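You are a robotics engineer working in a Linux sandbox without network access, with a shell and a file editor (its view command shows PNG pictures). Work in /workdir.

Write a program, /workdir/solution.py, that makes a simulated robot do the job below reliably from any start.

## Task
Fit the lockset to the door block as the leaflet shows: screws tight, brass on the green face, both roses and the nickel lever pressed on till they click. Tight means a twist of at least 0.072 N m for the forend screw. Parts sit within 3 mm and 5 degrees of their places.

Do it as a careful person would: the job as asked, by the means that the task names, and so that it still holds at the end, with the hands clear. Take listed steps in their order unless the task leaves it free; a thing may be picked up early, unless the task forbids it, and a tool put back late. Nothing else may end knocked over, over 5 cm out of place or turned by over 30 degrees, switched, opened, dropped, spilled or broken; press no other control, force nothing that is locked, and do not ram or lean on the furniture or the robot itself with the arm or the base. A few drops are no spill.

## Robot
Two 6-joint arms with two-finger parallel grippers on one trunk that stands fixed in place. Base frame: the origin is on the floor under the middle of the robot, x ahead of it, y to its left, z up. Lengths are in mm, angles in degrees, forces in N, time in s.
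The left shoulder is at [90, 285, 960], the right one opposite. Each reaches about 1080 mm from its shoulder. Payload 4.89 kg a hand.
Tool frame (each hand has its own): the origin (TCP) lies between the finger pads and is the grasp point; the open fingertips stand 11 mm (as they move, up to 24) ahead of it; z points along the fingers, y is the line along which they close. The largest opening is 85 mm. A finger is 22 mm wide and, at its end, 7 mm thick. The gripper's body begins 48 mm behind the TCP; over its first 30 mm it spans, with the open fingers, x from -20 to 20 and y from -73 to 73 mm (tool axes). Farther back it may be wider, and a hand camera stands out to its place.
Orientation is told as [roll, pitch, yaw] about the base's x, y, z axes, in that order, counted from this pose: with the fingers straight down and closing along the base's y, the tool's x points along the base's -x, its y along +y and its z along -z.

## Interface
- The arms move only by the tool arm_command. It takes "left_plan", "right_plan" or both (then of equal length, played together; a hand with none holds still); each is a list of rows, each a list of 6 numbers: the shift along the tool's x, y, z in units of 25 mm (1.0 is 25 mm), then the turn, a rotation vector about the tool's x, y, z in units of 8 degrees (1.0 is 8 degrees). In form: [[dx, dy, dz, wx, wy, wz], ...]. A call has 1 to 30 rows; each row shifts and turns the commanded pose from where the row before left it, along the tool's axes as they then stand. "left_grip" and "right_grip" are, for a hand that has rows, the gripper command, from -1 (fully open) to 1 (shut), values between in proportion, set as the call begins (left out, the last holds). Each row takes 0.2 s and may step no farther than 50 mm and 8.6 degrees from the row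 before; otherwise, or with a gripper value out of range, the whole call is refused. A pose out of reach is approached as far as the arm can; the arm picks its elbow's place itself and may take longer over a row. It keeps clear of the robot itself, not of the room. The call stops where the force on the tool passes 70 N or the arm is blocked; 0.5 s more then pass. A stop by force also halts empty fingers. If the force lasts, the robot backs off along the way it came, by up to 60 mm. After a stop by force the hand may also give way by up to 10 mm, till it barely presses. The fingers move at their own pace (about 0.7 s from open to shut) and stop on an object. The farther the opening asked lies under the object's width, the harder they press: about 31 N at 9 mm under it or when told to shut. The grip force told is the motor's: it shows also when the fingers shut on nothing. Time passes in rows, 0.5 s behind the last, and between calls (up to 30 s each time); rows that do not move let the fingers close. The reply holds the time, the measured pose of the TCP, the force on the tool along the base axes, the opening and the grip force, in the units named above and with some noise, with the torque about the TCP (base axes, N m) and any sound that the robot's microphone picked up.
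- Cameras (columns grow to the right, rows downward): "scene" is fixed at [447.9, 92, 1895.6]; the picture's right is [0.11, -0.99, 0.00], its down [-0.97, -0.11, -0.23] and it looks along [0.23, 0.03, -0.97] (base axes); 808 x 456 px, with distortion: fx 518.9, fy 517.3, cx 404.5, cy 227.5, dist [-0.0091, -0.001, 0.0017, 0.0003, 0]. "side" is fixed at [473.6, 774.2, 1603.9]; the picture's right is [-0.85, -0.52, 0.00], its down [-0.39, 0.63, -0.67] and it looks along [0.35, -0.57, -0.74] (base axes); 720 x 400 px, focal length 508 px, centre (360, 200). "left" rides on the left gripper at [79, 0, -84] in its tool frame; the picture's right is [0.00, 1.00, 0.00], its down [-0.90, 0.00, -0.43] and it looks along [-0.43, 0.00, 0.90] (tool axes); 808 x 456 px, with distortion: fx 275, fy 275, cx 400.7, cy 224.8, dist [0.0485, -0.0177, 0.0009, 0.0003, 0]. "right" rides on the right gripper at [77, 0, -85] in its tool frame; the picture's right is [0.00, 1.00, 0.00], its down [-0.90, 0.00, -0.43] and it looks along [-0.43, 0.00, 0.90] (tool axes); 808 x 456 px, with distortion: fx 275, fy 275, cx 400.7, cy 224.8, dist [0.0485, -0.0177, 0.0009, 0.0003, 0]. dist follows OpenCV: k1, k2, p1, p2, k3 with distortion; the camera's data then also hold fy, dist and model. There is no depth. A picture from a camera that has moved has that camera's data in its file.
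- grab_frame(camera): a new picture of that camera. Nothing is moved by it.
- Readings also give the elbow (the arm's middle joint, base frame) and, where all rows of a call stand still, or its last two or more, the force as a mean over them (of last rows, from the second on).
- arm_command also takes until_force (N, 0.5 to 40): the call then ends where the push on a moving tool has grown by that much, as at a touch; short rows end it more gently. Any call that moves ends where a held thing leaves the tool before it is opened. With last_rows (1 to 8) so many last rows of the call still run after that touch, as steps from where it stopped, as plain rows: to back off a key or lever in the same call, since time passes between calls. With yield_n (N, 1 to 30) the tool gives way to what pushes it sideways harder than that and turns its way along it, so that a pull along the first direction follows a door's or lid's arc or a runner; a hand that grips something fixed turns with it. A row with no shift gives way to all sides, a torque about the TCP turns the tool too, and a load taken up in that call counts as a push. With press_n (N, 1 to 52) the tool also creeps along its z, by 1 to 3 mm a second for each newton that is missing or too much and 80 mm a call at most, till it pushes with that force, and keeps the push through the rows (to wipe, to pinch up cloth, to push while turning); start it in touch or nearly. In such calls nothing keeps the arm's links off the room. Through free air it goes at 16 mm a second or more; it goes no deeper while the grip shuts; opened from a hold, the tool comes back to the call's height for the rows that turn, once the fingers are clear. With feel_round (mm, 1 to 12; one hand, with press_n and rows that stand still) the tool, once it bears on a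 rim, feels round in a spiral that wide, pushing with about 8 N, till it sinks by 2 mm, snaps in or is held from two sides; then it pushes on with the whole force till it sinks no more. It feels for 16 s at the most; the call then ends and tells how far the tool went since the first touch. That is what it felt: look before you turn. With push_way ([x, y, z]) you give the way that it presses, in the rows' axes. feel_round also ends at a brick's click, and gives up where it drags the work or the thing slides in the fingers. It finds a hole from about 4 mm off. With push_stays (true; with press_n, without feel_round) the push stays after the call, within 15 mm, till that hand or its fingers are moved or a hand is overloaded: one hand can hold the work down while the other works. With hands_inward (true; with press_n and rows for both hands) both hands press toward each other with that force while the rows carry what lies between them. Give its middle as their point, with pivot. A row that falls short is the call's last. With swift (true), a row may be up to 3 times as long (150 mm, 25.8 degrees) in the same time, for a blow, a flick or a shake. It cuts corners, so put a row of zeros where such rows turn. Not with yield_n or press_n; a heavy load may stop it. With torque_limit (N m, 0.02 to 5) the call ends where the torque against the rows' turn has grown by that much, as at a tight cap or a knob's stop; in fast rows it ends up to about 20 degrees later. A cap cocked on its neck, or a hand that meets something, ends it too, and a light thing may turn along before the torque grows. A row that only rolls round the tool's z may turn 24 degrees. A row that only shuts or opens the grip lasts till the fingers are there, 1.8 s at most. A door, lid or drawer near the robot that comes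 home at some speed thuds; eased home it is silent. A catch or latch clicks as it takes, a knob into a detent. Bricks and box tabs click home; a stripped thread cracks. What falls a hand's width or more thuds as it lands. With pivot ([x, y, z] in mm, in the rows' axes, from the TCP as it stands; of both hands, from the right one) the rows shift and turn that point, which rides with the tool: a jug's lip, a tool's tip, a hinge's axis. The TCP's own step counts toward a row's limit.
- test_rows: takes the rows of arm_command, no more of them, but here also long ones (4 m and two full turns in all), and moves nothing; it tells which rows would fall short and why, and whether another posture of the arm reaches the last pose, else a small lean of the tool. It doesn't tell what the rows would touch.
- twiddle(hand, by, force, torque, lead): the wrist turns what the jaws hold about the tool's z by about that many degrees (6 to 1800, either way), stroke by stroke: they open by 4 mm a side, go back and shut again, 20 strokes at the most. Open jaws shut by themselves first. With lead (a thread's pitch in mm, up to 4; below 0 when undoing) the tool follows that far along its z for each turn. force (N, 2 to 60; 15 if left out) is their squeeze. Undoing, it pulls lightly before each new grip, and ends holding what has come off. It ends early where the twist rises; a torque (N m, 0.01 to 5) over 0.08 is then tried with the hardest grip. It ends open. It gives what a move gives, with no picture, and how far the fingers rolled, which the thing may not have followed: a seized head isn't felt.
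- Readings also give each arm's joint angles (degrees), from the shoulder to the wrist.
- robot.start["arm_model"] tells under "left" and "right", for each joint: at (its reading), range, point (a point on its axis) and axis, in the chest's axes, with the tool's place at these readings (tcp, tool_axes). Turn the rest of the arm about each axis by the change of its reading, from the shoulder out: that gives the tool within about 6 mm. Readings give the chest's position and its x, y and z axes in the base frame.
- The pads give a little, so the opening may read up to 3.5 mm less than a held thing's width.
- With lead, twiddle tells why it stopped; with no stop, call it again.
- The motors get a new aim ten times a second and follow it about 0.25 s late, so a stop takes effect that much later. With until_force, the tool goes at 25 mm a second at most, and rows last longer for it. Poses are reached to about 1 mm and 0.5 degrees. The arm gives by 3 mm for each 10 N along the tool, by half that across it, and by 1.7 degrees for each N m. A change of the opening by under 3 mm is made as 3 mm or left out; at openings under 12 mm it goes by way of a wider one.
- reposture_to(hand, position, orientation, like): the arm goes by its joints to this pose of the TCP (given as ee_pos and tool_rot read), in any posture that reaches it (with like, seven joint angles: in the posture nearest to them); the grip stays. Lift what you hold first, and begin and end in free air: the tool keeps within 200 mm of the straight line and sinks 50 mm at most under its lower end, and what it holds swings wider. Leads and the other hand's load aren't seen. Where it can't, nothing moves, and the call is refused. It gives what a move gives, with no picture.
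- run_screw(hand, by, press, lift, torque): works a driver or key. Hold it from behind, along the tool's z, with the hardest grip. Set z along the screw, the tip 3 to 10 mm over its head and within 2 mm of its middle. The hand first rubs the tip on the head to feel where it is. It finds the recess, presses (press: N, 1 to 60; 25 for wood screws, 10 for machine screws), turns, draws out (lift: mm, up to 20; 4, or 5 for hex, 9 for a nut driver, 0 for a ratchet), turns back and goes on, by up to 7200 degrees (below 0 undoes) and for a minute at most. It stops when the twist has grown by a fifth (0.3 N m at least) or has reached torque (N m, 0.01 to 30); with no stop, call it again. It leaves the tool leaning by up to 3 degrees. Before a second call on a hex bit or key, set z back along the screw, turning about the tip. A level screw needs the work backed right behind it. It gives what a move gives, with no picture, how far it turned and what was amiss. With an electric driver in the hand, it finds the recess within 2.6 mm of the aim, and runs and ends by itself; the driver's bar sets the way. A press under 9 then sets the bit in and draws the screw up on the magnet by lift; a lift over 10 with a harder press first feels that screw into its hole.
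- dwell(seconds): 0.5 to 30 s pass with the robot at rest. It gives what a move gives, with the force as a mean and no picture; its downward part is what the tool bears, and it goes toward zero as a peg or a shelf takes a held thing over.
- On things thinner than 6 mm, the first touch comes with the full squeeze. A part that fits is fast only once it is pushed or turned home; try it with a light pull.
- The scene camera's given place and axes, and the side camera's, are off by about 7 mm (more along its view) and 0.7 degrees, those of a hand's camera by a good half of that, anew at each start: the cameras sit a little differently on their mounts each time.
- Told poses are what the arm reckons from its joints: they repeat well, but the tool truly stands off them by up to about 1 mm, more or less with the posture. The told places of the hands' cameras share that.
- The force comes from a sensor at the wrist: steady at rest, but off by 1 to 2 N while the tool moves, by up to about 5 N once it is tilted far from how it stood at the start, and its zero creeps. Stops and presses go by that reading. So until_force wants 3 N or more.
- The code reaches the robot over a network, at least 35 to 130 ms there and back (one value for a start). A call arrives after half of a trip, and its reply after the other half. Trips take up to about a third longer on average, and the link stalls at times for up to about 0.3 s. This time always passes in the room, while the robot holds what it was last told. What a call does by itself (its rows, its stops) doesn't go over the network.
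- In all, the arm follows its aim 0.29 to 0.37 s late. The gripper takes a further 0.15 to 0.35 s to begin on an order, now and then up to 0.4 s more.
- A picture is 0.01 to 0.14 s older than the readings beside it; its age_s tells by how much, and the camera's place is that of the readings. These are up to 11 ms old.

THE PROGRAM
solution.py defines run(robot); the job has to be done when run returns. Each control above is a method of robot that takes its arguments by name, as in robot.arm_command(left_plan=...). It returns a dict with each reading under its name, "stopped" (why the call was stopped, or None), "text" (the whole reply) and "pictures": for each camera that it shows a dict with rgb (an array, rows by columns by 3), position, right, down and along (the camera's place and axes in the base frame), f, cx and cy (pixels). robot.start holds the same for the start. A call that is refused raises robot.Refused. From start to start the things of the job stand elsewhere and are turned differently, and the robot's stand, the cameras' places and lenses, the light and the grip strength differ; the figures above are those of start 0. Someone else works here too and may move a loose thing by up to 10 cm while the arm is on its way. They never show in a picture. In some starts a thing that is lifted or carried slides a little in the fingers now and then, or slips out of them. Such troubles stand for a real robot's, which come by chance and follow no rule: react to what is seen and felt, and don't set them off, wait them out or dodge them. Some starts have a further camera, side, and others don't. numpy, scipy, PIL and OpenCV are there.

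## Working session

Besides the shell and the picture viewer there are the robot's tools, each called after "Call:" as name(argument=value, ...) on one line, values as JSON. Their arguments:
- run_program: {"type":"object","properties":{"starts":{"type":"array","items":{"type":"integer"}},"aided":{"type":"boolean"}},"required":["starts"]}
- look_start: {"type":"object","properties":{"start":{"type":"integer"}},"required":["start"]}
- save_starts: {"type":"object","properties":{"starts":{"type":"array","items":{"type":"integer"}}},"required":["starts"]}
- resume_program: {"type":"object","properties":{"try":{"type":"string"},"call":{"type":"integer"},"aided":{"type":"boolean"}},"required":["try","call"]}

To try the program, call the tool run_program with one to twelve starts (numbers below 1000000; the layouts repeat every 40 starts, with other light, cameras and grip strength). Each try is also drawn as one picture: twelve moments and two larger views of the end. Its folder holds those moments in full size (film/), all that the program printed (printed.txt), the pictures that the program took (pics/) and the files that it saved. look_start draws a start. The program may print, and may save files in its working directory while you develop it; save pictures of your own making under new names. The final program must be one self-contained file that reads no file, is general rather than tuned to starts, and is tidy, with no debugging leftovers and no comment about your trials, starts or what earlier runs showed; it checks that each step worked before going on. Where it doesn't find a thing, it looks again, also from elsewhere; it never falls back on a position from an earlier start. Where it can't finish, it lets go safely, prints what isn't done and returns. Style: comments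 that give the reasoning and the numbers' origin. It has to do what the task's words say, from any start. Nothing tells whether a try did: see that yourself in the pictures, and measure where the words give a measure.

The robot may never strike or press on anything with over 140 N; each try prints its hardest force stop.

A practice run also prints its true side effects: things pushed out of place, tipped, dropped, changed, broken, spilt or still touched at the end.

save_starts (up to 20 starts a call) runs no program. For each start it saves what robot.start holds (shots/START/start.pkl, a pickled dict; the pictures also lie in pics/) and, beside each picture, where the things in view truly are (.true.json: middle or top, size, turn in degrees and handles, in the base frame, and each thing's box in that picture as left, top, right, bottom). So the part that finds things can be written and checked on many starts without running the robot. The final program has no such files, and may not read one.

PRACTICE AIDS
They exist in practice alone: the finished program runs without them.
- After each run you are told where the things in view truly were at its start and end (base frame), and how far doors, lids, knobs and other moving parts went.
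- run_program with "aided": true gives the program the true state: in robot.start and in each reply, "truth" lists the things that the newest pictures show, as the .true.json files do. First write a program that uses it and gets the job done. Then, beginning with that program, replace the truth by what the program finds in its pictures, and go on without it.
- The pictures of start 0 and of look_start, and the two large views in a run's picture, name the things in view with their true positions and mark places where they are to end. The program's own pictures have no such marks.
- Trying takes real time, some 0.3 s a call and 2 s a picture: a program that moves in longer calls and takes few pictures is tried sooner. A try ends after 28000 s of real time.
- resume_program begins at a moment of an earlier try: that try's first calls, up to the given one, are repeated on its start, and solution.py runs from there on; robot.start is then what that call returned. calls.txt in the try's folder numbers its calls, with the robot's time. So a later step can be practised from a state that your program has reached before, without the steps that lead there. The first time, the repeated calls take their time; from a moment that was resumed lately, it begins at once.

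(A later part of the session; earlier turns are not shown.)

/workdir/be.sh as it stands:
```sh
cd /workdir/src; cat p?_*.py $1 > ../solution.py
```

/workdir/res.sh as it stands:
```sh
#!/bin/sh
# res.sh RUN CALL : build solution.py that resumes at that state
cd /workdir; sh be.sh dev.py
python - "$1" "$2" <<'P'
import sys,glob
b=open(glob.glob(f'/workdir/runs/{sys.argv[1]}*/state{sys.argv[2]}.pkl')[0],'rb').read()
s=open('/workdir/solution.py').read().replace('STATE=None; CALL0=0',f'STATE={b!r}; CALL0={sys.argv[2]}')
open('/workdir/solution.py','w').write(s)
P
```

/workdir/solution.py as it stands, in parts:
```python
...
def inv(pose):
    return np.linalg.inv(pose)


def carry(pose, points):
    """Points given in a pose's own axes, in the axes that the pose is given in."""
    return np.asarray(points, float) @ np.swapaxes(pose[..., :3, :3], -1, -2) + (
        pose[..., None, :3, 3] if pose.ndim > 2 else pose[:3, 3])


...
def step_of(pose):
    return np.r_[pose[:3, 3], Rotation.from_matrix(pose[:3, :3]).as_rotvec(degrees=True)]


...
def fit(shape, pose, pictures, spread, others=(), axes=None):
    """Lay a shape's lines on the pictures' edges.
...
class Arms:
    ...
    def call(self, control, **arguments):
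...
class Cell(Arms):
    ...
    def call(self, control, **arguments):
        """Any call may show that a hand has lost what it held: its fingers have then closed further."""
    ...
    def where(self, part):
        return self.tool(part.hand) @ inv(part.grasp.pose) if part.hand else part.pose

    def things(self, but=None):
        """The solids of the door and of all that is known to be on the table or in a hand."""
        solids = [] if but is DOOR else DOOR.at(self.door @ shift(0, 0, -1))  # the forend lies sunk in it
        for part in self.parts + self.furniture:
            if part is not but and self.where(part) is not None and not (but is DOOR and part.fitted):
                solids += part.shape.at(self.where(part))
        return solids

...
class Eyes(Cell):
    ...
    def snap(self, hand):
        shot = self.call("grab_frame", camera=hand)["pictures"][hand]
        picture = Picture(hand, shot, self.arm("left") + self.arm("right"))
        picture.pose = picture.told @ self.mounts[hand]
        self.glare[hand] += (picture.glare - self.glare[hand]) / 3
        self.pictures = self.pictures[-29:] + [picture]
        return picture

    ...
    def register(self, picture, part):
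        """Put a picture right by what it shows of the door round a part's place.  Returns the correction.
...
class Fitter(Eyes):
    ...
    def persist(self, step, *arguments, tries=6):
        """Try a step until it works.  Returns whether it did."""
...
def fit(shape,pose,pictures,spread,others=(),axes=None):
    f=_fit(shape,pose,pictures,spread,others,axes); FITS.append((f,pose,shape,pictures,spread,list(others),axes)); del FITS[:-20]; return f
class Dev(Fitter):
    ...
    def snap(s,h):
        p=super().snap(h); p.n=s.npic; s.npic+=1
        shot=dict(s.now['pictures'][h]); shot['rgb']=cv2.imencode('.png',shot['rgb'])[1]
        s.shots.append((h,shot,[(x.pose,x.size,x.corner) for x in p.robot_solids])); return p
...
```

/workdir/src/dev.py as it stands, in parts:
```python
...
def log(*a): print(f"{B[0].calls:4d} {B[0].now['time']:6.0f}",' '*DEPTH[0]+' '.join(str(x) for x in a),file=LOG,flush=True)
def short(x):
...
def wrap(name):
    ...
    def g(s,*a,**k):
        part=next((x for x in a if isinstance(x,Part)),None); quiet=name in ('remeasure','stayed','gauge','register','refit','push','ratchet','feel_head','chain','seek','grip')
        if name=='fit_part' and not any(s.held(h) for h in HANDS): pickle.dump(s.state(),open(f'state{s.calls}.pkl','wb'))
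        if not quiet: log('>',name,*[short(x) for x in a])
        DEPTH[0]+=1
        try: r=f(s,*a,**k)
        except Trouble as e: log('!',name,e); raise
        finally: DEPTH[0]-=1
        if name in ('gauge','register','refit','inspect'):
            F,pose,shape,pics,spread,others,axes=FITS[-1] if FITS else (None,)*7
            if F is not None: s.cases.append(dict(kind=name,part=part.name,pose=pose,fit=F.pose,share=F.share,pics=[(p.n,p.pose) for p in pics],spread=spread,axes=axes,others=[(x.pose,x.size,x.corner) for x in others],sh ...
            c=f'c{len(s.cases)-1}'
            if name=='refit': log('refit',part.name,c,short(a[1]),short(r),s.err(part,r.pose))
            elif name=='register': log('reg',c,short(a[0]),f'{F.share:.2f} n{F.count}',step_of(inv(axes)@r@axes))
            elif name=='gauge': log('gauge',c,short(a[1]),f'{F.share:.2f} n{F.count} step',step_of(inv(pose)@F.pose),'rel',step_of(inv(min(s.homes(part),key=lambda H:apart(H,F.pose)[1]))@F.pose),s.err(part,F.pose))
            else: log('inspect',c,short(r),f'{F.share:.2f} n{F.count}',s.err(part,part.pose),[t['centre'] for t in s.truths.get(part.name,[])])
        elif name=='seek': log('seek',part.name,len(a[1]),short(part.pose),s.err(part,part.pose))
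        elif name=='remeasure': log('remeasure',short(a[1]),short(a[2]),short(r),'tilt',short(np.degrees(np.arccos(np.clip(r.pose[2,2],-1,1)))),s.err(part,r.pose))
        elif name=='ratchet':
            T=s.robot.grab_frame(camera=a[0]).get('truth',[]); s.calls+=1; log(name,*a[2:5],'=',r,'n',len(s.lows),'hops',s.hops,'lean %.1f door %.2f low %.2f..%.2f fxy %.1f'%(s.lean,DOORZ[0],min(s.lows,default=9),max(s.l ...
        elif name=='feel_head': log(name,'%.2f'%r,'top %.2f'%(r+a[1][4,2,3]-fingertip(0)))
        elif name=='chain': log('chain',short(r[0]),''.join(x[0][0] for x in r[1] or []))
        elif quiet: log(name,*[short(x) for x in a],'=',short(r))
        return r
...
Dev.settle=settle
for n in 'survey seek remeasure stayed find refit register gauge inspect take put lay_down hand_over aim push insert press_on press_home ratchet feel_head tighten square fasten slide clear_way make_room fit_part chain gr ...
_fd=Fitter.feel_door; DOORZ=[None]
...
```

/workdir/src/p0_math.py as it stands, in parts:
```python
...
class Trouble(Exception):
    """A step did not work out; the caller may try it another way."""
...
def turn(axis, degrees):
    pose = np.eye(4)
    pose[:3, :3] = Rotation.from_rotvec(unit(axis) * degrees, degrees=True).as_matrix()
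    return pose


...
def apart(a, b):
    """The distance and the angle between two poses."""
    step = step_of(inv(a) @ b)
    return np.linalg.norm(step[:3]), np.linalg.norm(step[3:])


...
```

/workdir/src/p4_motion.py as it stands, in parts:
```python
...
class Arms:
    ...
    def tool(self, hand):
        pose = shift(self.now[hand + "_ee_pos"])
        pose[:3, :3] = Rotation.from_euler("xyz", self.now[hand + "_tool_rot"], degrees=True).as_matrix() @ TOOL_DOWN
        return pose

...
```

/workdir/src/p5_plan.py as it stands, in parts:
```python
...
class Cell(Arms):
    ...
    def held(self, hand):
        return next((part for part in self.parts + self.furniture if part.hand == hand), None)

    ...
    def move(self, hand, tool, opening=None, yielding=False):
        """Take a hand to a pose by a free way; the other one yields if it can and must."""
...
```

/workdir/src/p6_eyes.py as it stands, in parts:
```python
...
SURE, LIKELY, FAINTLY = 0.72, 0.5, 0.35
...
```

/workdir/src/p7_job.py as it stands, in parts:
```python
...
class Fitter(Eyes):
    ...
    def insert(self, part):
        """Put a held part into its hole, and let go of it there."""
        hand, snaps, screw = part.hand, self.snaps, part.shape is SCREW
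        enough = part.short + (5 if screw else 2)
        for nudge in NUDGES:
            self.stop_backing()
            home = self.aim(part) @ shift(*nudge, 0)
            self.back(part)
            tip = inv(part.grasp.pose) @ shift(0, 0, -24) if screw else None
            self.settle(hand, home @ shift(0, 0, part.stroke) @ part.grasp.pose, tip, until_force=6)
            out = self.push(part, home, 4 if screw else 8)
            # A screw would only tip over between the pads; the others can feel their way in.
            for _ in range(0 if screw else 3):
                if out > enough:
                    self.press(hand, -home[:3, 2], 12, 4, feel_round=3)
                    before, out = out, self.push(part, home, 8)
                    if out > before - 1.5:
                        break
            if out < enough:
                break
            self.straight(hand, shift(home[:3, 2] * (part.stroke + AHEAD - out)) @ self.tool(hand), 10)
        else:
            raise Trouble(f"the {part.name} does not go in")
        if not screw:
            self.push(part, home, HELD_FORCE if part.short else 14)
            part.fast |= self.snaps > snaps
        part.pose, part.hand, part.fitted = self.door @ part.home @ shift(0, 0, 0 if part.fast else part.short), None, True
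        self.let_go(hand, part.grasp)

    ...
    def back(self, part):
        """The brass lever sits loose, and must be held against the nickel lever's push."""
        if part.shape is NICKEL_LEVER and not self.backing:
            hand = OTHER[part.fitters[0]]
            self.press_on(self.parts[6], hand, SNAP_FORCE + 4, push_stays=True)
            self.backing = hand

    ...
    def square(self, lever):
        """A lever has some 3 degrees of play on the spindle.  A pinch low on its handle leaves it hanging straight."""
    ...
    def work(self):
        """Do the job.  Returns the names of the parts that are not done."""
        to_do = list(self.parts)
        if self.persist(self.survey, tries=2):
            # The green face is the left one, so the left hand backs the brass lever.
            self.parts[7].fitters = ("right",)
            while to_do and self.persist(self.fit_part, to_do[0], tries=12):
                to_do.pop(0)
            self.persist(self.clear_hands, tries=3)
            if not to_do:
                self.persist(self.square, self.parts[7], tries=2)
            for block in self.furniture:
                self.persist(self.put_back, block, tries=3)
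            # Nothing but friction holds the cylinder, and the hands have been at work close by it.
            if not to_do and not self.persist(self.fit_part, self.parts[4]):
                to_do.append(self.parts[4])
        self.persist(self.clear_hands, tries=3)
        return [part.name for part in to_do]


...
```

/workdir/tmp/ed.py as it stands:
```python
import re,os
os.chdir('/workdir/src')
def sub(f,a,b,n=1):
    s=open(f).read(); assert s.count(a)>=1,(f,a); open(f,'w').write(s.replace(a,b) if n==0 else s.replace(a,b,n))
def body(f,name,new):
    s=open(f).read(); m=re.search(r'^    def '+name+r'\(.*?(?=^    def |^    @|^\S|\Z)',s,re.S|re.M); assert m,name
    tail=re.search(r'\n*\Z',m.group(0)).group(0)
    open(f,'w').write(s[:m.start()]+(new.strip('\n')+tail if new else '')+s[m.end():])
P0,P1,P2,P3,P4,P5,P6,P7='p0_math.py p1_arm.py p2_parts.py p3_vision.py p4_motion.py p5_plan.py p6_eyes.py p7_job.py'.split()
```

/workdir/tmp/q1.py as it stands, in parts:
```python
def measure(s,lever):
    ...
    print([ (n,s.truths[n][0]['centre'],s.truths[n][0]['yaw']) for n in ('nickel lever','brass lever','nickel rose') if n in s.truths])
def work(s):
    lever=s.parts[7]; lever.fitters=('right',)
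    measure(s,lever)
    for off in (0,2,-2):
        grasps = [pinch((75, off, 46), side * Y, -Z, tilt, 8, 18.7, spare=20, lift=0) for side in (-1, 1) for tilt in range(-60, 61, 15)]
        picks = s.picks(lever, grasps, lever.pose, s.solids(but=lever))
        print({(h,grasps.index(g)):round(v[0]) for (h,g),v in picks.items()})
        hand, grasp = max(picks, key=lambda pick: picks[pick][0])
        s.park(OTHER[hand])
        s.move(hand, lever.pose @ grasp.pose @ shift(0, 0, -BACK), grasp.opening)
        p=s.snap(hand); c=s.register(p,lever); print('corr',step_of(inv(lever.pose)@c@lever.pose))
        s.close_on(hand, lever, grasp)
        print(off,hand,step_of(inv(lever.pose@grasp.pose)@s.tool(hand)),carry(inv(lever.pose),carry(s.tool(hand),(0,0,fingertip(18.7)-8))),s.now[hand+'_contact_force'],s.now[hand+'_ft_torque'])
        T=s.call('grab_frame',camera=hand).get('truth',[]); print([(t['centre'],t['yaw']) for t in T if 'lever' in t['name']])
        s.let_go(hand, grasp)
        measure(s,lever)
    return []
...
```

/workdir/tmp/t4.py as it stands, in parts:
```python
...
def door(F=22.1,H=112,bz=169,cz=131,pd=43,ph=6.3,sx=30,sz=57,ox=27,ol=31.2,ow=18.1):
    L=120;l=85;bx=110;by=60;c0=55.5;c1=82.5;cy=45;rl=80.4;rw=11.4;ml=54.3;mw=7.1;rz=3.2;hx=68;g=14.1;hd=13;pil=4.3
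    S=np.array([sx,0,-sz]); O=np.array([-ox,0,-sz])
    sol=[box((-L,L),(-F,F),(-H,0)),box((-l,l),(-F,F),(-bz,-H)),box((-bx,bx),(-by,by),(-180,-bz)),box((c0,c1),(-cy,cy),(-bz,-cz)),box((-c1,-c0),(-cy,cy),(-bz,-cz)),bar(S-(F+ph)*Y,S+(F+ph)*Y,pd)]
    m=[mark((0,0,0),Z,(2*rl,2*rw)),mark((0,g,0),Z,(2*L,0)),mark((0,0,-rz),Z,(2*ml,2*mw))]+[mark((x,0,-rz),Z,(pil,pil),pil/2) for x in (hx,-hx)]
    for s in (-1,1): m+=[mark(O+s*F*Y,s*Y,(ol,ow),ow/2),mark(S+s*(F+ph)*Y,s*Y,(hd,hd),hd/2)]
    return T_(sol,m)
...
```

Call:
resume_program(try="071_start35", call=815, aided=true)

```text
start 35: the program ran to its end; ended at 1974 s after 42 calls; force stops 0; side effects: none; picture: runs/074_start35/film.png
truly, at the start (base frame, mm): mortise lock middle [981.0, 191.0, 780.0], turned -136.0 degrees; brass lever middle [939.0, 371.0, 729.0], turned -44.0 degrees; thumbturn cylinder middle [446.0, -111.0, 757.0], turned -53.0 degrees; forend screw middle [697.0, 25.0, 723.0], turned 21.0 degrees; forend screw middle [864.0, 5.0, 723.0], turned 148.0 degrees; brass rose middle [1105.0, 238.0, 725.0], turned -124.0 degrees; nickel rose middle [673.0, 226.0, 725.0], turned 112.0 degrees; nickel lever middle [578.0, -69.0, 729.0], turned -138.0 degrees; cross screwdriver middle [705.0, -110.0, 821.0], turned -162.0 degrees; electric cross screwdriver middle [784.0, -83.0, 879.0], turned -162.0 degrees; way bar (green end pushed in: it drives in; red: o middle [783.0, -79.0, 828.0], slid to 5.0 (shut -5.0, open 5.0)
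truly, at the end (base frame, mm): mortise lock middle [813.0, 149.0, 869.0], turned -135.0 degrees; brass lever middle [846.0, 140.0, 797.0], turned -97.0 degrees; thumbturn cylinder middle [785.0, 158.0, 842.0], turned -135.0 degrees; forend screw middle [765.0, 197.0, 892.0], turned 127.0 degrees; forend screw middle [861.0, 100.0, 892.0], turned -137.0 degrees; brass rose middle [854.0, 147.0, 843.0], turned -45.0 degrees; nickel rose middle [815.0, 108.0, 843.0], turned 135.0 degrees; nickel lever middle [789.0, 86.0, 797.0], turned 136.0 degrees; drilled block middle [622.0, 85.0, 729.0], turned -135.0 degrees; cross screwdriver middle [705.0, -110.0, 821.0], turned -162.0 degrees; way bar (green end pushed in: it drives in; red: o middle [783.0, -79.0, 828.0], slid to 5.0 (shut -5.0, open 5.0); electric cross screwdriver middle [784.0, -83.0, 879.0], turned -162.0 degrees; tool block middle [744.0, -98.0, 755.0], turned -162.0 degrees; electric cross screwdriver shaft middle [784.0, -84.0, 775.0], turned to -0.0 degrees (shut 0.0, open 360.0); slotted block middle [1007.0, 166.0, 742.0], turned -136.0 degrees
truly, parts that move: way bar (green end pushed in: it drives in; red: o slides from -5 (shut) to 5 (open) mm: 5 at the start, 5 to 5 on the way, 5 at the end; electric cross screwdriver shaft turns from 0 (shut) to 360 (open) degrees: -0 at the start, -0 to -0 on the way, -0 at the end
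{('left', 55): 22, ('left', 60): 6, ('left', 61): 22}
0 left [-0.7 -0.4  0.6  0.   0.  -0.4] [ 6.6  0.4 39.3] [0.0, 0.7, -0.2] [-0.05, -0.02, 0.03]
{('right', 18): 1, ('right', 19): 9, ('right', 20): 12, ('right', 21): 13, ('right', 22): 17, ('right', 23): 21, ('right', 25): 9, ('right', 26): 19, ('right', 28): 9, ('right', 29): 12, ('right', 30): 10, ('right', 31): 10, ('right', 32): 10, ('right', 33): 6, ('right', 34): 6, ('right', 35): 6}
0 right [ 0.6  1.6  0.4 -0.4  0.2  0.1] [77.9 -1.7 51.6] [-3.8, 2.2, 0.8] [-0.04, 0.03, -0.14]
[-2.4, 1.4, -0.2] [-0.27, -0.37, 0.05]
{'brass lever': ([847.0, 139.0, 797.0], -39.0), 'nickel lever': ([790.0, 85.0, 797.0], 133.0)}
meas [ 0.   0.4  1.7 -0.1  0.2 -4. ] 0.77 108
meas [-0.1  0.4  1.8 -0.1  0.3 -4.2] 0.55 145
meas [-0.1  0.4  1.8 -0.1  0.4 -4.1] 0.63 253
[('nickel lever', [789.0, 86.0, 797.0], 136.0), ('brass lever', [846.0, 140.0, 797.0], -95.0), ('nickel rose', [815.0, 108.0, 843.0], 135.0)]
{('left', 55): 22, ('left', 60): 6, ('left', 61): 22}
0 left [-0.5 -0.   0.5 -0.1  0.3  0.1] [ 6.5 -0.  39.6] [0.2, 0.1, 0.5] [-0.02, -0.01, 0.04]
{('right', 18): 1, ('right', 19): 3, ('right', 20): 9, ('right', 21): 10, ('right', 22): 14, ('right', 23): 16, ('right', 25): 10, ('right', 26): 20, ('right', 28): 10, ('right', 29): 12, ('right', 30): 10, ('right', 31): 10, ('right', 32): 10, ('right', 33): 2, ('right', 34): 3, ('right', 35): 6}
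3 right [ 0.   3.2  0.  -0.7 -0.   0.1] [77.1 -0.5 51.5] [-5.7, 4.2, 1.1] [-0.12, 0.01, 0.04]
[-2.4, 1.5, 1.1] [-0.37, -0.23, 0.18]
{'brass lever': ([847.0, 139.0, 798.0], -40.0), 'nickel lever': ([791.0, 85.0, 797.0], 132.0)}
meas [ 0.1  0.5  1.6 -0.1  0.2 -4. ] 0.7 108
meas [ 0.2  0.   1.4 -0.3  0.3 -3.7] 0.82 99
meas [ 0.2  0.2  1.5 -0.3  0.3 -3.9] 0.76 207
[('nickel lever', [789.0, 86.0, 797.0], 136.0), ('brass lever', [846.0, 140.0, 797.0], -97.0), ('nickel rose', [815.0, 108.0, 843.0], 135.0)]
LEFT [] time 1973.8 calls 856 pics 4 cpu 6
OFF ['nickel leverE[2.8 0.1 1.5]'] grip 35.8
```

```bash
cd /workdir; sed -n '/> fit_part nickel lever/,/> square/p' runs/071_start35/log.txt | cut -c1-220; python - <<'EOF'
s=open('tmp/q1.py').read()
s=s[:s.index('def work')]+'''
def truth(s,tag):
    pl=s.snap('left'); pr=s.snap('right')
    T=s.call('grab_frame',camera='scene').get('truth',[])
    c=lambda n:(carry(inv(s.door),np.array(s.truths[n][0]['centre']))[0].round(1),s.truths[n][0]['yaw'],s.truths[n][0]['tilt'])
    print(tag,'pic',pl.n,'brass',c('brass lever'),'nickel',c('nickel lever'),'rose',c('nickel rose')[0],end=' ')
    b=s.parts[6]; home=s.door@b.home; s.register(pl,b)
    f=fit(b.shape,b.pose,[pl],(0.4,0.4,1,0.3,0.3,3),s.things(but=b),b.pose); print('vis b',step_of(inv(home)@f.pose),round(f.share,2),f.count,end=' ')
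    n=s.parts[7]
    if n.hand: print('told n',step_of(inv(s.door@n.home)@s.where(n)),end='')
    print()
def after(name):
    f=getattr(Dev,name)
    def g(s,*a,**k):
        r=f(s,*a,**k)
        if s.backing or name=='stop_backing' and s.parts[7].fitted: truth(s,name)
        return r
    setattr(Dev,name,g)
for n in ('back','push','let_go','stop_backing'): after(n)
def work(s):
    lever=s.parts[7]; lever.fitters=('right',)
    s.persist(s.fit_part,lever)
    measure(s,lever)
    return []
Dev.work=work
'''
open('tmp/q3.py','w').write(s)
EOF
sh res.sh 071_start35 763; cat tmp/q3.py >> solution.py
```

```text
 763   1735 > fit_part nickel lever
 763   1735  > clear_way nickel lever
 763   1735  chain 11.5 lr
 763   1735  > take nickel lever left G(w19 z[0.0, -1.0, 0.0] f0) [629.7 -57.7 730.1]
 765   1741    cand ['0.70@[473. 108.]', '0.55@[552. -75.]', '0.54@[570. -41.]', '0.54@[580. -53.]']
 765   1741   refit nickel lever c74 [pic71l] Fit([629.1 -58.  731.2] 0.64 n203) E[-1.2  0.8  1.7]
 768   1746   grip left 0 = 18.8
 769   1748  chain 11.5 lr
 769   1748  > hand_over nickel lever right G(w19 z[1.0, 0.0, 0.0] f1) [ 570.4 -195.5  834.3]
 772   1758   gauge c75 [pic72l] 0.73 n246 step [ 0.3  1.1 -0.4 -1.1  0.1 -1.3] rel [   8.9   40.8  383.6 -150.5   50.    18. ] E[-0.9  1.6  1.1]
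 775   1764   gauge c76 [pic73l pic74r] 0.63 n349 step [ 0.3 -0.8 -0.1  0.9  0.  -0.3] rel [   9.6   41.1  383.7 -149.8   49.6   17.4] E[-0.5 -0.1 -0.1]
 778   1770   grip right 0 = 19.2
 779   1771   grip left 30.7 = 30.8
 780   1772  chain 22.0 r
 780   1772  > insert nickel lever
 780   1772   > aim nickel lever
 786   1791    reg c77 pic75l 0.70 n727 [-0.5  0.4 -0.5  0.1  0.1 -0. ]
 786   1791    reg c78 pic76r 0.87 n206 [ 0.1 -0.3 -0.  -0.  -0.1  0. ]
 786   1791    gauge c79 [pic75l pic76r] 0.68 n284 step [-0.9 -0.3  0.1  0.5  0.2  0.6] rel [-1.4 -1.  38.   0.7  0.4  0.9] E[-0.2  0.8  0.8]
 788   1798   > press_on brass lever left 40.0
 790   1805    * l [904.2 212.8 855.3] F [4.0, 0.5, 0.6] T -0.28 op 0.0 stopped in row 9 (left hand): TOUCH
 791   1808    * l [901.3 213.6 858.1] F [33.2, 20.8, 0.6] T 0.19 op 0.0 
 793   1812   settle [ 0.3 -0.2  0.1  0.2 -0.  -0.3] None
 794   1814    * r [782.4  74.5 852.7] F [1.2, -2.7, -1.8] T -0.07 op 18.8 stopped in row 9 (right hand): TOUCH
 794   1814   push nickel lever [811.6 105.5 844.2] 8 = 2.8
 795   1816    * r [783.6  75.7 851.8] F [2.8, -0.8, -1.9] T -0.05 op 18.8 heard: snap | stopped in row 4 (right hand): TOUCH
 795   1816   push nickel lever [811.6 105.5 844.2] 24.0 = 1.2
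 796   1817   grip right 34.7 = 35.2
 797   1818  > fasten nickel lever
 799   1821   > inspect nickel lever
 802   1828    reg c80 pic77r 0.80 n1159 [ 0.  -0.3  0.2  0.1 -0.2  0. ]
 805   1840    reg c81 pic78l 0.78 n858 [-0.7  0.8 -0.7  0.  -0.1 -0.2]
 805   1840   inspect c82 1.6 0.53 n289 E[ 1.7 -2.1  1.5] [[789.0, 87.0, 797.0]]
 806   1845 > square nickel lever
```

Call:
resume_program(try="071_start35", call=763, aided=true)

```text
start 35: the program ran to its end; ended at 1856 s after 60 calls; force stops 0; side effects: none; picture: runs/075_start35/film.png
truly, at the start (base frame, mm): mortise lock middle [981.0, 191.0, 780.0], turned -136.0 degrees; brass lever middle [939.0, 371.0, 729.0], turned -44.0 degrees; thumbturn cylinder middle [446.0, -111.0, 757.0], turned -53.0 degrees; forend screw middle [697.0, 25.0, 723.0], turned 21.0 degrees; forend screw middle [864.0, 5.0, 723.0], turned 148.0 degrees; brass rose middle [1105.0, 238.0, 725.0], turned -124.0 degrees; nickel rose middle [673.0, 226.0, 725.0], turned 112.0 degrees; nickel lever middle [578.0, -69.0, 729.0], turned -138.0 degrees; cross screwdriver middle [705.0, -110.0, 821.0], turned -162.0 degrees; electric cross screwdriver middle [784.0, -83.0, 879.0], turned -162.0 degrees; way bar (green end pushed in: it drives in; red: o middle [783.0, -79.0, 828.0], slid to 5.0 (shut -5.0, open 5.0)
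truly, at the end (base frame, mm): mortise lock middle [813.0, 149.0, 869.0], turned -135.0 degrees; brass lever middle [846.0, 140.0, 797.0], turned -95.0 degrees; thumbturn cylinder middle [785.0, 158.0, 842.0], turned -135.0 degrees; forend screw middle [765.0, 197.0, 892.0], turned 127.0 degrees; forend screw middle [861.0, 100.0, 892.0], turned -137.0 degrees; brass rose middle [854.0, 147.0, 843.0], turned -45.0 degrees; nickel rose middle [815.0, 108.0, 843.0], turned 135.0 degrees; nickel lever middle [788.0, 87.0, 797.0], turned 135.0 degrees; electric cross screwdriver middle [784.0, -83.0, 879.0], turned -162.0 degrees; cross screwdriver middle [705.0, -110.0, 821.0], turned -162.0 degrees; way bar (green end pushed in: it drives in; red: o middle [783.0, -79.0, 828.0], slid to 5.0 (shut -5.0, open 5.0); drilled block middle [622.0, 85.0, 729.0], turned -135.0 degrees; electric cross screwdriver shaft middle [784.0, -84.0, 775.0], turned to -0.0 degrees (shut 0.0, open 360.0); tool block middle [744.0, -98.0, 755.0], turned -162.0 degrees; slotted block middle [1007.0, 166.0, 742.0], turned -136.0 degrees
truly, parts that move: way bar (green end pushed in: it drives in; red: o slides from -5 (shut) to 5 (open) mm: 5 at the start, 5 to 5 on the way, 5 at the end; electric cross screwdriver shaft turns from 0 (shut) to 360 (open) degrees: -0 at the start, -0 to -0 on the way, -0 at the end
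back pic 6 brass (np.float64(33.8), -46.0, 90) nickel (np.float64(30.1), -148.0, 89) rose 30.9 vis b [ 0.2  1.   0.4 -0.7  0.1 -4.5] 0.86 187 told n [ 1.  -0.2 36.  -0.1 -0.3 -0.1]
push pic 8 brass (np.float64(33.8), -44.0, 90) nickel (np.float64(30.9), 85.0, 90) rose 30.9 vis b [ 0.1  0.8  0.4 -0.6 -0.  -4.4] 0.86 187 told n [ 0.7  0.4  2.9  0.  -0.1 -0.2]
push pic 10 brass (np.float64(33.1), -37.0, 90) nickel (np.float64(30.9), 93.0, 90) rose 30.9 vis b [-0.   1.   0.6 -0.8 -0.4 -4.2] 0.85 186 told n [ 2.3  0.9  0.8 -0.1 -1.3 -0.3]
let_go pic 12 brass (np.float64(33.1), -37.0, 90) nickel (np.float64(30.2), 119.0, 90) rose 30.9 vis b [-0.   1.   0.5 -0.9 -0.3 -3.4] 0.84 186 
stop_backing pic 14 brass (np.float64(30.3), -95.0, 90) nickel (np.float64(26.6), 135.0, 90) rose 30.9 vis b [ 0.1  0.8  0.5 -0.1  0.1 -0.6] 0.87 198 
Traceback (most recent call last):
  File "solution.py", line 2557, in run
    left=b.work(); print('LEFT',left,'time',b.now['time'],'calls',b.calls,'pics',b.npic,'cpu',round(time.process_time()-t))
  File "solution.py", line 2599, in work
    measure(s,lever)
    ~~~~~~~^^^^^^^^^
  File "solution.py", line 2570, in measure
    pictures.append(s.look_at(lever,lever.pose,pictures,way=-0.5*unit(Z+home[:3,2]),across=[0.9*home[:3,1]]))
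                    ~~~~~~~~~^^^^^^^^^^^^^^^^^^^^^^^^^^^^^^^^^^^^^^^^^^^^^^^^^^^^^^^^^^^^^^^^^^^^^^^^^^^^^^^
  File "solution.py", line 1802, in look_at
    return self.look([hand for hand in HANDS if not self.busy(hand)], points, 160 + 1.2 * part.shape.radius,
           ~~~~~~~~~^^^^^^^^^^^^^^^^^^^^^^^^^^^^^^^^^^^^^^^^^^^^^^^^^^^^^^^^^^^^^^^^^^^^^^^^^^^^^^^^^^^^^^^^
  File "solution.py", line 1658, in look
    self.move(hand, tool, None if self.held(hand) else opening)
    ~~~~~~~~~^^^^^^^^^^^^^^^^^^^^^^^^^^^^^^^^^^^^^^^^^^^^^^^^^^
  File "solution.py", line 1348, in move
    raise Trouble(f"the {hand} hand was stopped on its way: {stopped}")
<run_path>.Trouble: the left hand was stopped on its way: out of reach
```

```bash
cd /workdir; tail -12 runs/075_start35/log.txt | cut -c1-500; tail -5 runs/075_start35/calls.txt | cut -c1-1500; grep -h "out of reach" runs/06[5-9]*/log.txt runs/07*/log.txt | cut -c1-420; cat src/p1_arm.py | head -90
```

```text
 802   1821   push nickel lever [811.6 105.6 844.1] 24.0 = 0.8
 805   1821   reg c8 pic10l 0.77 n1531 [-0.2 -0.4  0.5 -0.1 -0.1 -0.2]
 806   1823   grip right 34.7 = 35.2
 810   1824   reg c9 pic12l 0.76 n1529 [-0.2 -0.5  0.4 -0.1 -0.1 -0.2]
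 810   1824  > fasten nickel lever
 815   1827   reg c10 pic14l 0.81 n921 [-0.1 -0.3  0.2 -0.1 -0.2 -0.2]
 815   1827   > inspect nickel lever
 818   1839    reg c11 pic16l 0.79 n1093 [ 0.7  0.2 -0.1  0.  -0.2  0.1]
 820   1846    reg c12 pic17l 0.79 n910 [-0.1  0.4 -1.1 -0.  -0.2 -0.2]
 820   1846   inspect c13 1.5 0.55 n289 E[ 2.8 -2.   1.5] [[788.0, 87.0, 797.0]]
 822   1850 reg c14 pic18l 0.85 n984 [-0.3  0.3 -1.4 -0.1 -0.3 -0. ]
 823   1856 * l [692.8  73.8 927.7] F [-0.4, 1.5, 0.1] T -0.24 op 85.2 left hand out of reach, approached as far as the arm can: row 24 (row 24: the arm would meet the robot's body; short by 7.0 mm and 5.0 degrees)
819 1846.3 s arm_command
820 1846.5 s grab_frame
821 1849.7 s arm_command
822 1849.8 s grab_frame
823 1855.9 s arm_command
 720   1523    * l [ 250.9 -196.   908. ] F [0.7, -0.6, 0.1] T 0.0 op 85.0 left hand out of reach, approached as far as the arm can: row 12 (row 12: the arm would meet the other arm; short by 6.0 mm and 1.0 degrees)
 720   1523    ! seek the left hand was stopped on its way: out of reach
 720   1523   ! find the left hand was stopped on its way: out of reach
 720   1523  ! fit_part the left hand was stopped on its way: out of reach
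 823   1856 * l [692.8  73.8 927.7] F [-0.4, 1.5, 0.1] T -0.24 op 85.2 left hand out of reach, approached as far as the arm can: row 24 (row 24: the arm would meet the robot's body; short by 7.0 mm and 5.0 degrees)

# ---------------------------------------------------------------------------
# The arms.  The lengths and ranges are those of robot.start["arm_model"]; the
# left arm is the mirror image of the right one.
# ---------------------------------------------------------------------------

ARM_BASE = np.array([60.0, -420.0, 960.0])
UPPER_ARM, FOREARM, WRIST_OUT, WRIST_ON, TOOL_LENGTH = 425.0, 392.0, 134.0, 100.0, 242.0
# The shoulder's ranges are cut to the space before the robot, and the fifth
# joint's so that the wrist keeps to one posture, well off its singularities.
JOINT_RANGE = np.array([[-75, 100], [-60, 112], [10, 160], [-63, 270], [12, 164], [-172, 172]], float)
TOOL_AT_ZERO = np.array([[-1.0, 0, 0], [0, 0, 1], [0, 1, 0]])
MIRROR = np.diag([1.0, -1, 1, 1])
TOOL_DOWN = np.diag([-1.0, 1, -1])


def spin(axis, radians):
    """Rotation matrices about one of the base's axes, for an array of angles."""
    i, j = (axis + 1) % 3, (axis + 2) % 3
    out = np.zeros(np.shape(radians) + (3, 3))
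    out[..., axis, axis] = 1
    out[..., i, i] = out[..., j, j] = np.cos(radians)
    out[..., j, i] = np.sin(radians)
    out[..., i, j] = -np.sin(radians)
    return out


def forward(hand, joints):
    """For rows of joint angles: the arm's seven corner points, and the tool's pose."""
    q = np.radians(np.atleast_2d(joints))
    axes = spin(2, q[:, 0])
    across = axes[:, :, 1]
    axes = axes @ spin(1, q[:, 1])
    elbow = ARM_BASE + UPPER_ARM * axes[:, :, 2]
    axes = axes @ spin(1, q[:, 2])
    wrist = elbow + FOREARM * axes[:, :, 2]
    axes = axes @ spin(1, -q[:, 3])
    last = wrist + WRIST_OUT * across + WRIST_ON * axes[:, :, 0]
    axes = axes @ spin(0, -q[:, 4])
    tool = np.tile(np.eye(4), (len(q), 1, 1))
    tool[:, :3, 3] = last + TOOL_LENGTH * axes[:, :, 1]
    tool[:, :3, :3] = axes @ spin(1, q[:, 5]) @ TOOL_AT_ZERO
    points = np.stack([ARM_BASE + 138 * across, elbow + 138 * across, elbow + 7 * across,
                       wrist + 7 * across, wrist + WRIST_OUT * across, last, tool[:, :3, 3]], 1)
    if hand == "left":
        return points * [1, -1, 1], MIRROR @ tool @ MIRROR
    return points, tool


def joints_for(hand, tool):
    """The joint angles for one or many tool poses; NaN where the arm is too short."""
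    if hand == "left":
        tool = MIRROR @ tool @ MIRROR
    last = tool[..., :3, 3] - TOOL_LENGTH * tool[..., :3, 2] - ARM_BASE
    with np.errstate(invalid="ignore"):
        radial = np.sqrt(last[..., 0] ** 2 + last[..., 1] ** 2 - WRIST_OUT ** 2)
        q1 = np.arctan2(last[..., 1], last[..., 0]) - np.arctan2(WRIST_OUT, radial)
        m = spin(2, -q1) @ tool[..., :3, :3] @ TOOL_AT_ZERO.T
        q5 = np.arccos(np.clip(m[..., 1, 1], -1, 1))
        pitch = np.arctan2(-m[..., 0, 1], -m[..., 2, 1])
        q6 = np.arctan2(-m[..., 1, 0], m[..., 1, 2])
        out, up = radial - WRIST_ON * np.cos(pitch), last[..., 2] + WRIST_ON * np.sin(pitch)
        q3 = np.arccos((out ** 2 + up ** 2 - UPPER_ARM ** 2 - FOREARM ** 2) / (2 * UPPER_ARM * FOREARM))
        q2 = np.arctan2(out, up) - np.arctan2(FOREARM * np.sin(q3), UPPER_ARM + FOREARM * np.cos(q3))
    joints = np.degrees(np.stack([q1, q2, q3, q2 + q3 - pitch, q5, q6], -1))
    joints[..., 3] = (joints[..., 3] + 76) % 360 - 76
    return joints


def leeway(joints):
    """Degrees left to the nearest end of a joint's range; negative out of reach."""
    room = np.minimum(joints - JOINT_RANGE[:, 0], JOINT_RANGE[:, 1] - joints).min(-1)
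    return np.nan_to_num(room, nan=-99.0)


def link_balls():
    """Balls along the links, as weights of the corner points, and their radii."""
    weights, radii = [], []
    for a, b, first, last, count, radius in (
            (0, 1, 0.15, 1.0, 7, 56), (2, 1, 0.1, 1.25, 3, 62), (2, 3, 0.12, 0.9, 8, 58), (2, 3, 1.03, 1.03, 1, 58),
            (3, 4, 0.2, 0.7, 3, 44), (4, 5, -0.25, 0.75, 4, 44), (5, 6, -0.1, 0.2, 4, 41)):
        for share in np.linspace(first, last, count):
            weights.append(np.eye(7)[a] * (1 - share) + np.eye(7)[b] * share)
            radii.append(radius)
    return np.array(weights), np.array(radii, float)


LINK_WEIGHTS, LINK_RADII = link_balls()
LONG_LINKS = 18  # so many of these balls make up the upper arm, the elbow and the forearm
FINGER_BALLS = 18  # so many of a hand's balls make up the two fingers' ends
```

```bash
cd /workdir
cd tmp; cat > e13.py <<'EOF'
from ed import *
body(P7,'square','')
sub(P7,"""            if not to_do:
                self.persist(self.square, self.parts[7], tries=2)
""","")
sub(P7,"""            self.back(part)
            tip = inv""","""            self.back(part)
            if self.backing:
                # It snaps on at whatever angle it has to the spindle, which the backing hand has turned a little.
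                home = home @ turn(Z, -self.twist(self.parts[6], self.backing))
            tip = inv""")
s=open(P6).read().rstrip('\n')+'''

    def twist(self, lever, hand):
        """By how many degrees a lever in the door is turned, as far as this hand sees that from where it is."""
        picture = self.snap(hand)
        self.register(picture, lever)
        seen = fit(lever.shape, lever.pose, [picture], (0.4, 0.4, 1, 0.3, 0.3, 3), self.things(but=lever))
        return np.clip(step_of(inv(lever.pose) @ seen.pose)[5], -6, 6) * (seen.share > LIKELY and seen.count > 50)
'''
open(P6,'w').write(s)
sub(P5,'''            raise Trouble(f"the {hand} hand was stopped on its way: {stopped}")''','''            raise (NoWay if stopped == "out of reach" else Trouble)(f"the {hand} hand was stopped on its way: {stopped}")''')
sub(P6,"""                self.move(hand, tool, None if self.held(hand) else opening)
                return self.snap(hand)
            except NoWay:
                continue
""","""                self.move(hand, tool, None if self.held(hand) else opening)
            except NoWay:
                if np.any(np.greater(apart(self.tool(hand), tool), (20, 10))):   # a view need not be reached exactly
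                    continue
            return self.snap(hand)
""")
sub('dev.py',"tighten square fasten","tighten twist fasten")
sub('dev.py',"quiet=name in ('remeasure',","quiet=name in ('twist','remeasure',")
sub('dev.py',"        elif name=='feel_head':","        elif name=='twist': log('twist',short(r),f'{FITS[-1][0].share:.2f} n{FITS[-1][0].count}',[t['centre'] for t in s.truths.get(part.name,[])])\n        elif name=='feel_head':")
EOF
python e13.py; cd ..; grep -n "^def fit(" -A45 src/p3_vision.py; grep -c "press_home nickel lever" runs/06[5-9]*/log.txt runs/07[01]*/log.txt | grep -v ":0"; sh res.sh 071_start35 763
```

```text
195:def fit(shape, pose, pictures, spread, others=(), axes=None):
196-    """Lay a shape's lines on the pictures' edges.
197-
198-    spread tells how far it may be from pose: along and about the given axes, or else its own.
199-    The result tells the share of its lines' points that lie on an edge, their count, and
200-    the covariance that is left.
201-    """
202-    axes = pose if axes is None else axes
203-    spread, total, start = np.array(spread, float), np.zeros(6), inv(axes) @ pose
204-    for scale, most in ((1.0, 30), (0.3, 10), (0, 5)):
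205-        edges = Edges(shape, pose, pictures, list(others), axes @ shift(total[:3] * spread[:3]), spread, most)
206-        if len(edges.at) < 8:
207-            return Fit(pose, 0.0, 0, np.diag(spread ** 2))
208-        step, firmness = edges.settle(total, edges.best_step(total, scale) if scale else np.zeros(6))
209-        total += step
210-        pose = axes @ pose_of(total * spread) @ start
211-    return Fit(pose, edges.nearness(step, 1.0)[0].max(1).mean(), len(edges.at),
212-               np.linalg.inv(firmness + np.eye(6)) * np.outer(spread, spread))
213-
214-
215-def sharpness(height, squared_distance):
216-    """What a view of a level surface is worth: a near and steep one the most."""
217-    return (height ** 2 / squared_distance) ** 1.5 * np.minimum(400 ** 2 / squared_distance, 2)
218-
219-
220-class Overhead:
221-    """Pictures redrawn as seen from straight above, and blended, for a patch of the table."""
222-
223-    def __init__(self, pictures, corner, size, others, cell=2.0):
224-        """The patch begins at the pose corner and spans size along that pose's x and y."""
225-        self.views = [(picture, picture.uncovered(list(others))) for picture in pictures]
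226-        self.corner, self.cell, self.cells = corner, cell, tuple(int(length / cell) for length in size)
227-
228-    def blend(self, height, measure):
229-        """The mean of measure(colours) over the pictures, for the plane this high above the table."""
230-        plane = self.corner @ shift(0, 0, height)
231-        total, weights = 0, 0.01
232-        for picture, uncovered in self.views:
233-            local = inv(picture.pose) @ plane
234-            warp = picture.lens @ local[:3, [0, 1, 3]] * [self.cell, self.cell, 1]
235-            colours, free = (cv2.warpPerspective(layer, warp, self.cells, flags=cv2.INTER_LINEAR | cv2.WARP_INVERSE_MAP)
236-                             for layer in (picture.lab, uncovered))
237-            x, y = np.meshgrid(*[np.arange(count, dtype=np.float32) for count in self.cells], sparse=True)
238-            eye = np.float32(inv(local)[:3, 3])
239-            squared = (x * self.cell - eye[0]) ** 2 + (y * self.cell - eye[1]) ** 2 + eye[2] ** 2
240-            ahead = warp[2, 0] * x + warp[2, 1] * y + warp[2, 2] > 0
```

Call:
resume_program(try="071_start35", call=763, aided=true)

```text
start 35: the program ran to its end; ended at 1850 s after 46 calls; force stops 0; side effects: none; picture: runs/076_start35/film.png
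truly, at the start (base frame, mm): mortise lock middle [981.0, 191.0, 780.0], turned -136.0 degrees; brass lever middle [939.0, 371.0, 729.0], turned -44.0 degrees; thumbturn cylinder middle [446.0, -111.0, 757.0], turned -53.0 degrees; forend screw middle [697.0, 25.0, 723.0], turned 21.0 degrees; forend screw middle [864.0, 5.0, 723.0], turned 148.0 degrees; brass rose middle [1105.0, 238.0, 725.0], turned -124.0 degrees; nickel rose middle [673.0, 226.0, 725.0], turned 112.0 degrees; nickel lever middle [578.0, -69.0, 729.0], turned -138.0 degrees; cross screwdriver middle [705.0, -110.0, 821.0], turned -162.0 degrees; electric cross screwdriver middle [784.0, -83.0, 879.0], turned -162.0 degrees; way bar (green end pushed in: it drives in; red: o middle [783.0, -79.0, 828.0], slid to 5.0 (shut -5.0, open 5.0)
truly, at the end (base frame, mm): mortise lock middle [813.0, 149.0, 869.0], turned -135.0 degrees; brass lever middle [846.0, 140.0, 797.0], turned -142.0 degrees; thumbturn cylinder middle [785.0, 158.0, 842.0], turned -135.0 degrees; forend screw middle [765.0, 197.0, 892.0], turned 127.0 degrees; forend screw middle [861.0, 100.0, 892.0], turned -137.0 degrees; brass rose middle [854.0, 147.0, 843.0], turned -45.0 degrees; nickel rose middle [815.0, 108.0, 843.0], turned 135.0 degrees; nickel lever middle [791.0, 84.0, 797.0], turned -48.0 degrees
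truly, parts that move: way bar (green end pushed in: it drives in; red: o slides from -5 (shut) to 5 (open) mm: 5 at the start, 5 to 5 on the way, 5 at the end; electric cross screwdriver shaft turns from 0 (shut) to 360 (open) degrees: -0 at the start, -0 to -0 on the way, -0 at the end
LEFT [] time 1849.6 calls 808 pics 9 cpu 6
OFF ['nickel leverE[0.8 2.1 1.5]'] grip 36.2
```

```bash
cd /workdir; grep -n "twist" runs/076_start35/log.txt; cat src/p0_math.py; sed -n '88,140p' src/p1_arm.py
```

```text
24: 793   1812   twist -4.6 0.87 n188 [[848.0, 137.0, 798.0]]
import collections
import contextlib
import copy
import functools
import itertools
import math

import cv2
import numpy as np
from scipy.ndimage import maximum_filter
from scipy.optimize import least_squares
from scipy.sparse.csgraph import dijkstra
from scipy.spatial.distance import cdist
from scipy.spatial.transform import Rotation

HANDS = ("left", "right")
OTHER = {"left": "right", "right": "left"}
X, Y, Z = np.eye(3)
CORNERS = np.array([[1, 1], [-1, 1], [-1, -1], [1, -1]])


class Trouble(Exception):
    """A step did not work out; the caller may try it another way."""


class NoWay(Trouble):
    """A move was not even begun, for want of reach or of room."""


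# ---------------------------------------------------------------------------
# Poses are 4 x 4 matrices, in millimetres and degrees.
# ---------------------------------------------------------------------------

def unit(v):
    v = np.asarray(v, float)
    return v / np.maximum(np.linalg.norm(v, axis=-1, keepdims=True), 1e-9)


def shift(*v):
    pose = np.eye(4)
    pose[:3, 3] = v[0] if len(v) == 1 else v
    return pose


def turn(axis, degrees):
    pose = np.eye(4)
    pose[:3, :3] = Rotation.from_rotvec(unit(axis) * degrees, degrees=True).as_matrix()
    return pose


def frame(origin, z, x):
    """The pose at origin with this z axis, and its x axis as near to x as can be."""
    z = unit(z)
    y = unit(np.cross(z, x))
    pose = shift(origin)
    pose[:3, :3] = np.array([np.cross(y, z), y, z]).T
    return pose


def inv(pose):
    return np.linalg.inv(pose)


def carry(pose, points):
    """Points given in a pose's own axes, in the axes that the pose is given in."""
    return np.asarray(points, float) @ np.swapaxes(pose[..., :3, :3], -1, -2) + (
        pose[..., None, :3, 3] if pose.ndim > 2 else pose[:3, 3])


def poses_at(places, turns):
    poses = np.tile(np.eye(4), (len(places), 1, 1))
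    poses[:, :3, :3], poses[:, :3, 3] = turns.as_matrix(), places
    return poses


def pose_of(step):
    """Six numbers (a shift, then a rotation vector) as a pose."""
    pose = shift(step[:3])
    pose[:3, :3] = Rotation.from_rotvec(step[3:], degrees=True).as_matrix()
    return pose


def step_of(pose):
    return np.r_[pose[:3, 3], Rotation.from_matrix(pose[:3, :3]).as_rotvec(degrees=True)]


def apart(a, b):
    """The distance and the angle between two poses."""
    step = step_of(inv(a) @ b)
    return np.linalg.norm(step[:3]), np.linalg.norm(step[3:])


def line(a, b, count):
    """count poses on the straight way from a (left out) to b."""
    step = step_of(inv(a) @ b)
    return np.array([a @ pose_of(step * k / count) for k in range(1, count + 1)])


class Solid:
    """A prism whose section is a rounded rectangle: a box, a round bar or an oval bar."""

    def __init__(self, pose, size, corner=0.0):
        self.pose, self.size, self.corner = pose, np.asarray(size, float), corner

    def at(self, pose):
        return Solid(pose @ self.pose, self.size, self.corner)

    def grown(self, more):
        return Solid(self.pose, self.size + 2 * more, max(self.corner + more, 0))

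    def balls(self):
        """Balls (x, y, z, radius) that about fill the prism."""
        radius = max(self.size.min() / 2, 4.0)
        free = np.maximum(self.size / 2 - radius, 0)
        grid = np.array(list(itertools.product(
            *[np.linspace(-f, f, 1 + math.ceil(f / max(radius * 0.8, 6))) for f in free])))
        if self.corner > radius:
            core = self.size[:2] / 2 - self.corner
            nearest = np.clip(grid[:, :2], -core, core)
            out = grid[:, :2] - nearest
            reach = np.minimum(np.linalg.norm(out, axis=1, keepdims=True), self.corner - radius)
            grid[:, :2] = nearest + unit(out) * reach
        return np.c_[carry(self.pose, grid), np.full(len(grid), radius)]


def box(x, y, z, corner=0.0):
    """The prism between these limits, with its upright edges rounded."""
    limits = np.array([x, y, z], float)
    return Solid(shift(limits.mean(1)), limits[:, 1] - limits[:, 0], corner)


def bar(a, b, diameter):
    a, b = np.asarray(a, float), np.asarray(b, float)
    side = X if abs(unit(b - a)[0]) < 0.9 else Y
    return Solid(frame((a + b) / 2, b - a, side),
                 (diameter, diameter, np.linalg.norm(b - a)), diameter / 2)


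class Solids:
    """Several solids, laid out so that many points can be tested at once."""

    def __init__(self, solids):
        back = np.array([inv(s.pose) for s in solids], np.float32)
        self.axes = [np.ascontiguousarray(back[:, k, :3].T) for k in range(3)]
        self.origin = [back[:, k, 3] for k in range(3)]
        self.corner = np.array([s.corner for s in solids], np.float32)
        self.half = np.array([s.size / 2 for s in solids], np.float32).T

    def distance(self, points):
        """The signed distance from each point to the nearest solid."""
        points = points.astype(np.float32)
        x, y, z = (np.abs(points @ self.axes[k] + self.origin[k]) - self.half[k] for k in range(3))
        x, y = x + self.corner, y + self.corner
        flat = (np.sqrt(np.maximum(x, 0) ** 2 + np.maximum(y, 0) ** 2)
                + np.minimum(np.maximum(x, y), 0) - self.corner)
        return (np.sqrt(np.maximum(flat, 0) ** 2 + np.maximum(z, 0) ** 2)
                + np.minimum(np.maximum(flat, z), 0)).min(-1)

LINK_WEIGHTS, LINK_RADII = link_balls()
LONG_LINKS = 18  # so many of these balls make up the upper arm, the elbow and the forearm
FINGER_BALLS = 18  # so many of a hand's balls make up the two fingers' ends


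def fingertip(opening):
    """How far the fingertips stand ahead of the TCP: they swing on links 57 mm long."""
    return 24.1 - 57 + math.sqrt(57 ** 2 - (opening / 2 - 6) ** 2)


def hand_balls(opening):
    """The gripper with its camera as balls (x, y, z, radius), in the tool's axes.

    Each radius includes the berth that this piece is to be given: next to none
    at the fingertips, more farther back, where an error of angle counts.
    """
    tip, half = fingertip(opening), opening / 2
    finger = [(x, half + 3.5, tip - 3.5, 3.5) for x in (-7.5, 0, 7.5)]
    finger += [(x, half + 6.5, tip - back, 7) for x in (-4.5, 4.5) for back in (12, 22, 32)]
    finger += [(x, half + out, tip - 45, 11) for x in (-5, 5) for out in (10, 22)]
    outer = 52 + 0.14 * opening
    finger += [(0, (half + 22 + outer) / 2, (tip - 113) / 2, 19), (0, outer - 4, -74, 22)]
    balls = [(x, side * y, z, r) for x, y, z, r in finger for side in (-1, 1)]
    balls += [(0, y, -68, 24) for y in (-22, 0, 22)] + [(0, y, -98, 38) for y in (-20, 20)]
    balls += [(0, 0, -130, 47), (0, 0, -162, 48), (-40, 0, -104, 30), (55, 0, -108, 22), (88, 0, -98, 29)]
    return np.array(balls, float)


def hand_solids(opening):
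    """What of the gripper can stand in a camera's line of sight."""
    tip, half = fingertip(opening), opening / 2
    solids = [box((-22, 22), (-66, 66), (-100, -46)), bar((0, 0, -260), (0, 0, -95), 80)]
    for side in (0, 180):
        solids += [s.at(turn(Z, side)) for s in (
            box((-11.5, 11.5), (half - 0.3, half + 8), (tip - 38, tip + 0.5)),
            box((-11.5, 11.5), (half + 6, half + 14), (tip - 38, tip - 5)),
            box((-16, 16), (half, half + 36), (-50, tip - 36)))]
    return solids



def arm_solids(hand, joints, tool, opening):
    """What of an arm can stand in a camera's line of sight."""
    points = forward(hand, joints)[0][0]
    links = [bar(points[a], points[b], diameter) for a, b, diameter in (
        (0, 1, 115), (1, 2, 125), (2, 3, 90), (3, 4, 95), (4, 5, 95))]
    return links + [s.at(tool) for s in hand_solids(opening)]
```

```bash
cd /workdir; sh be.sh dev.py
```

```text
(no output)
```

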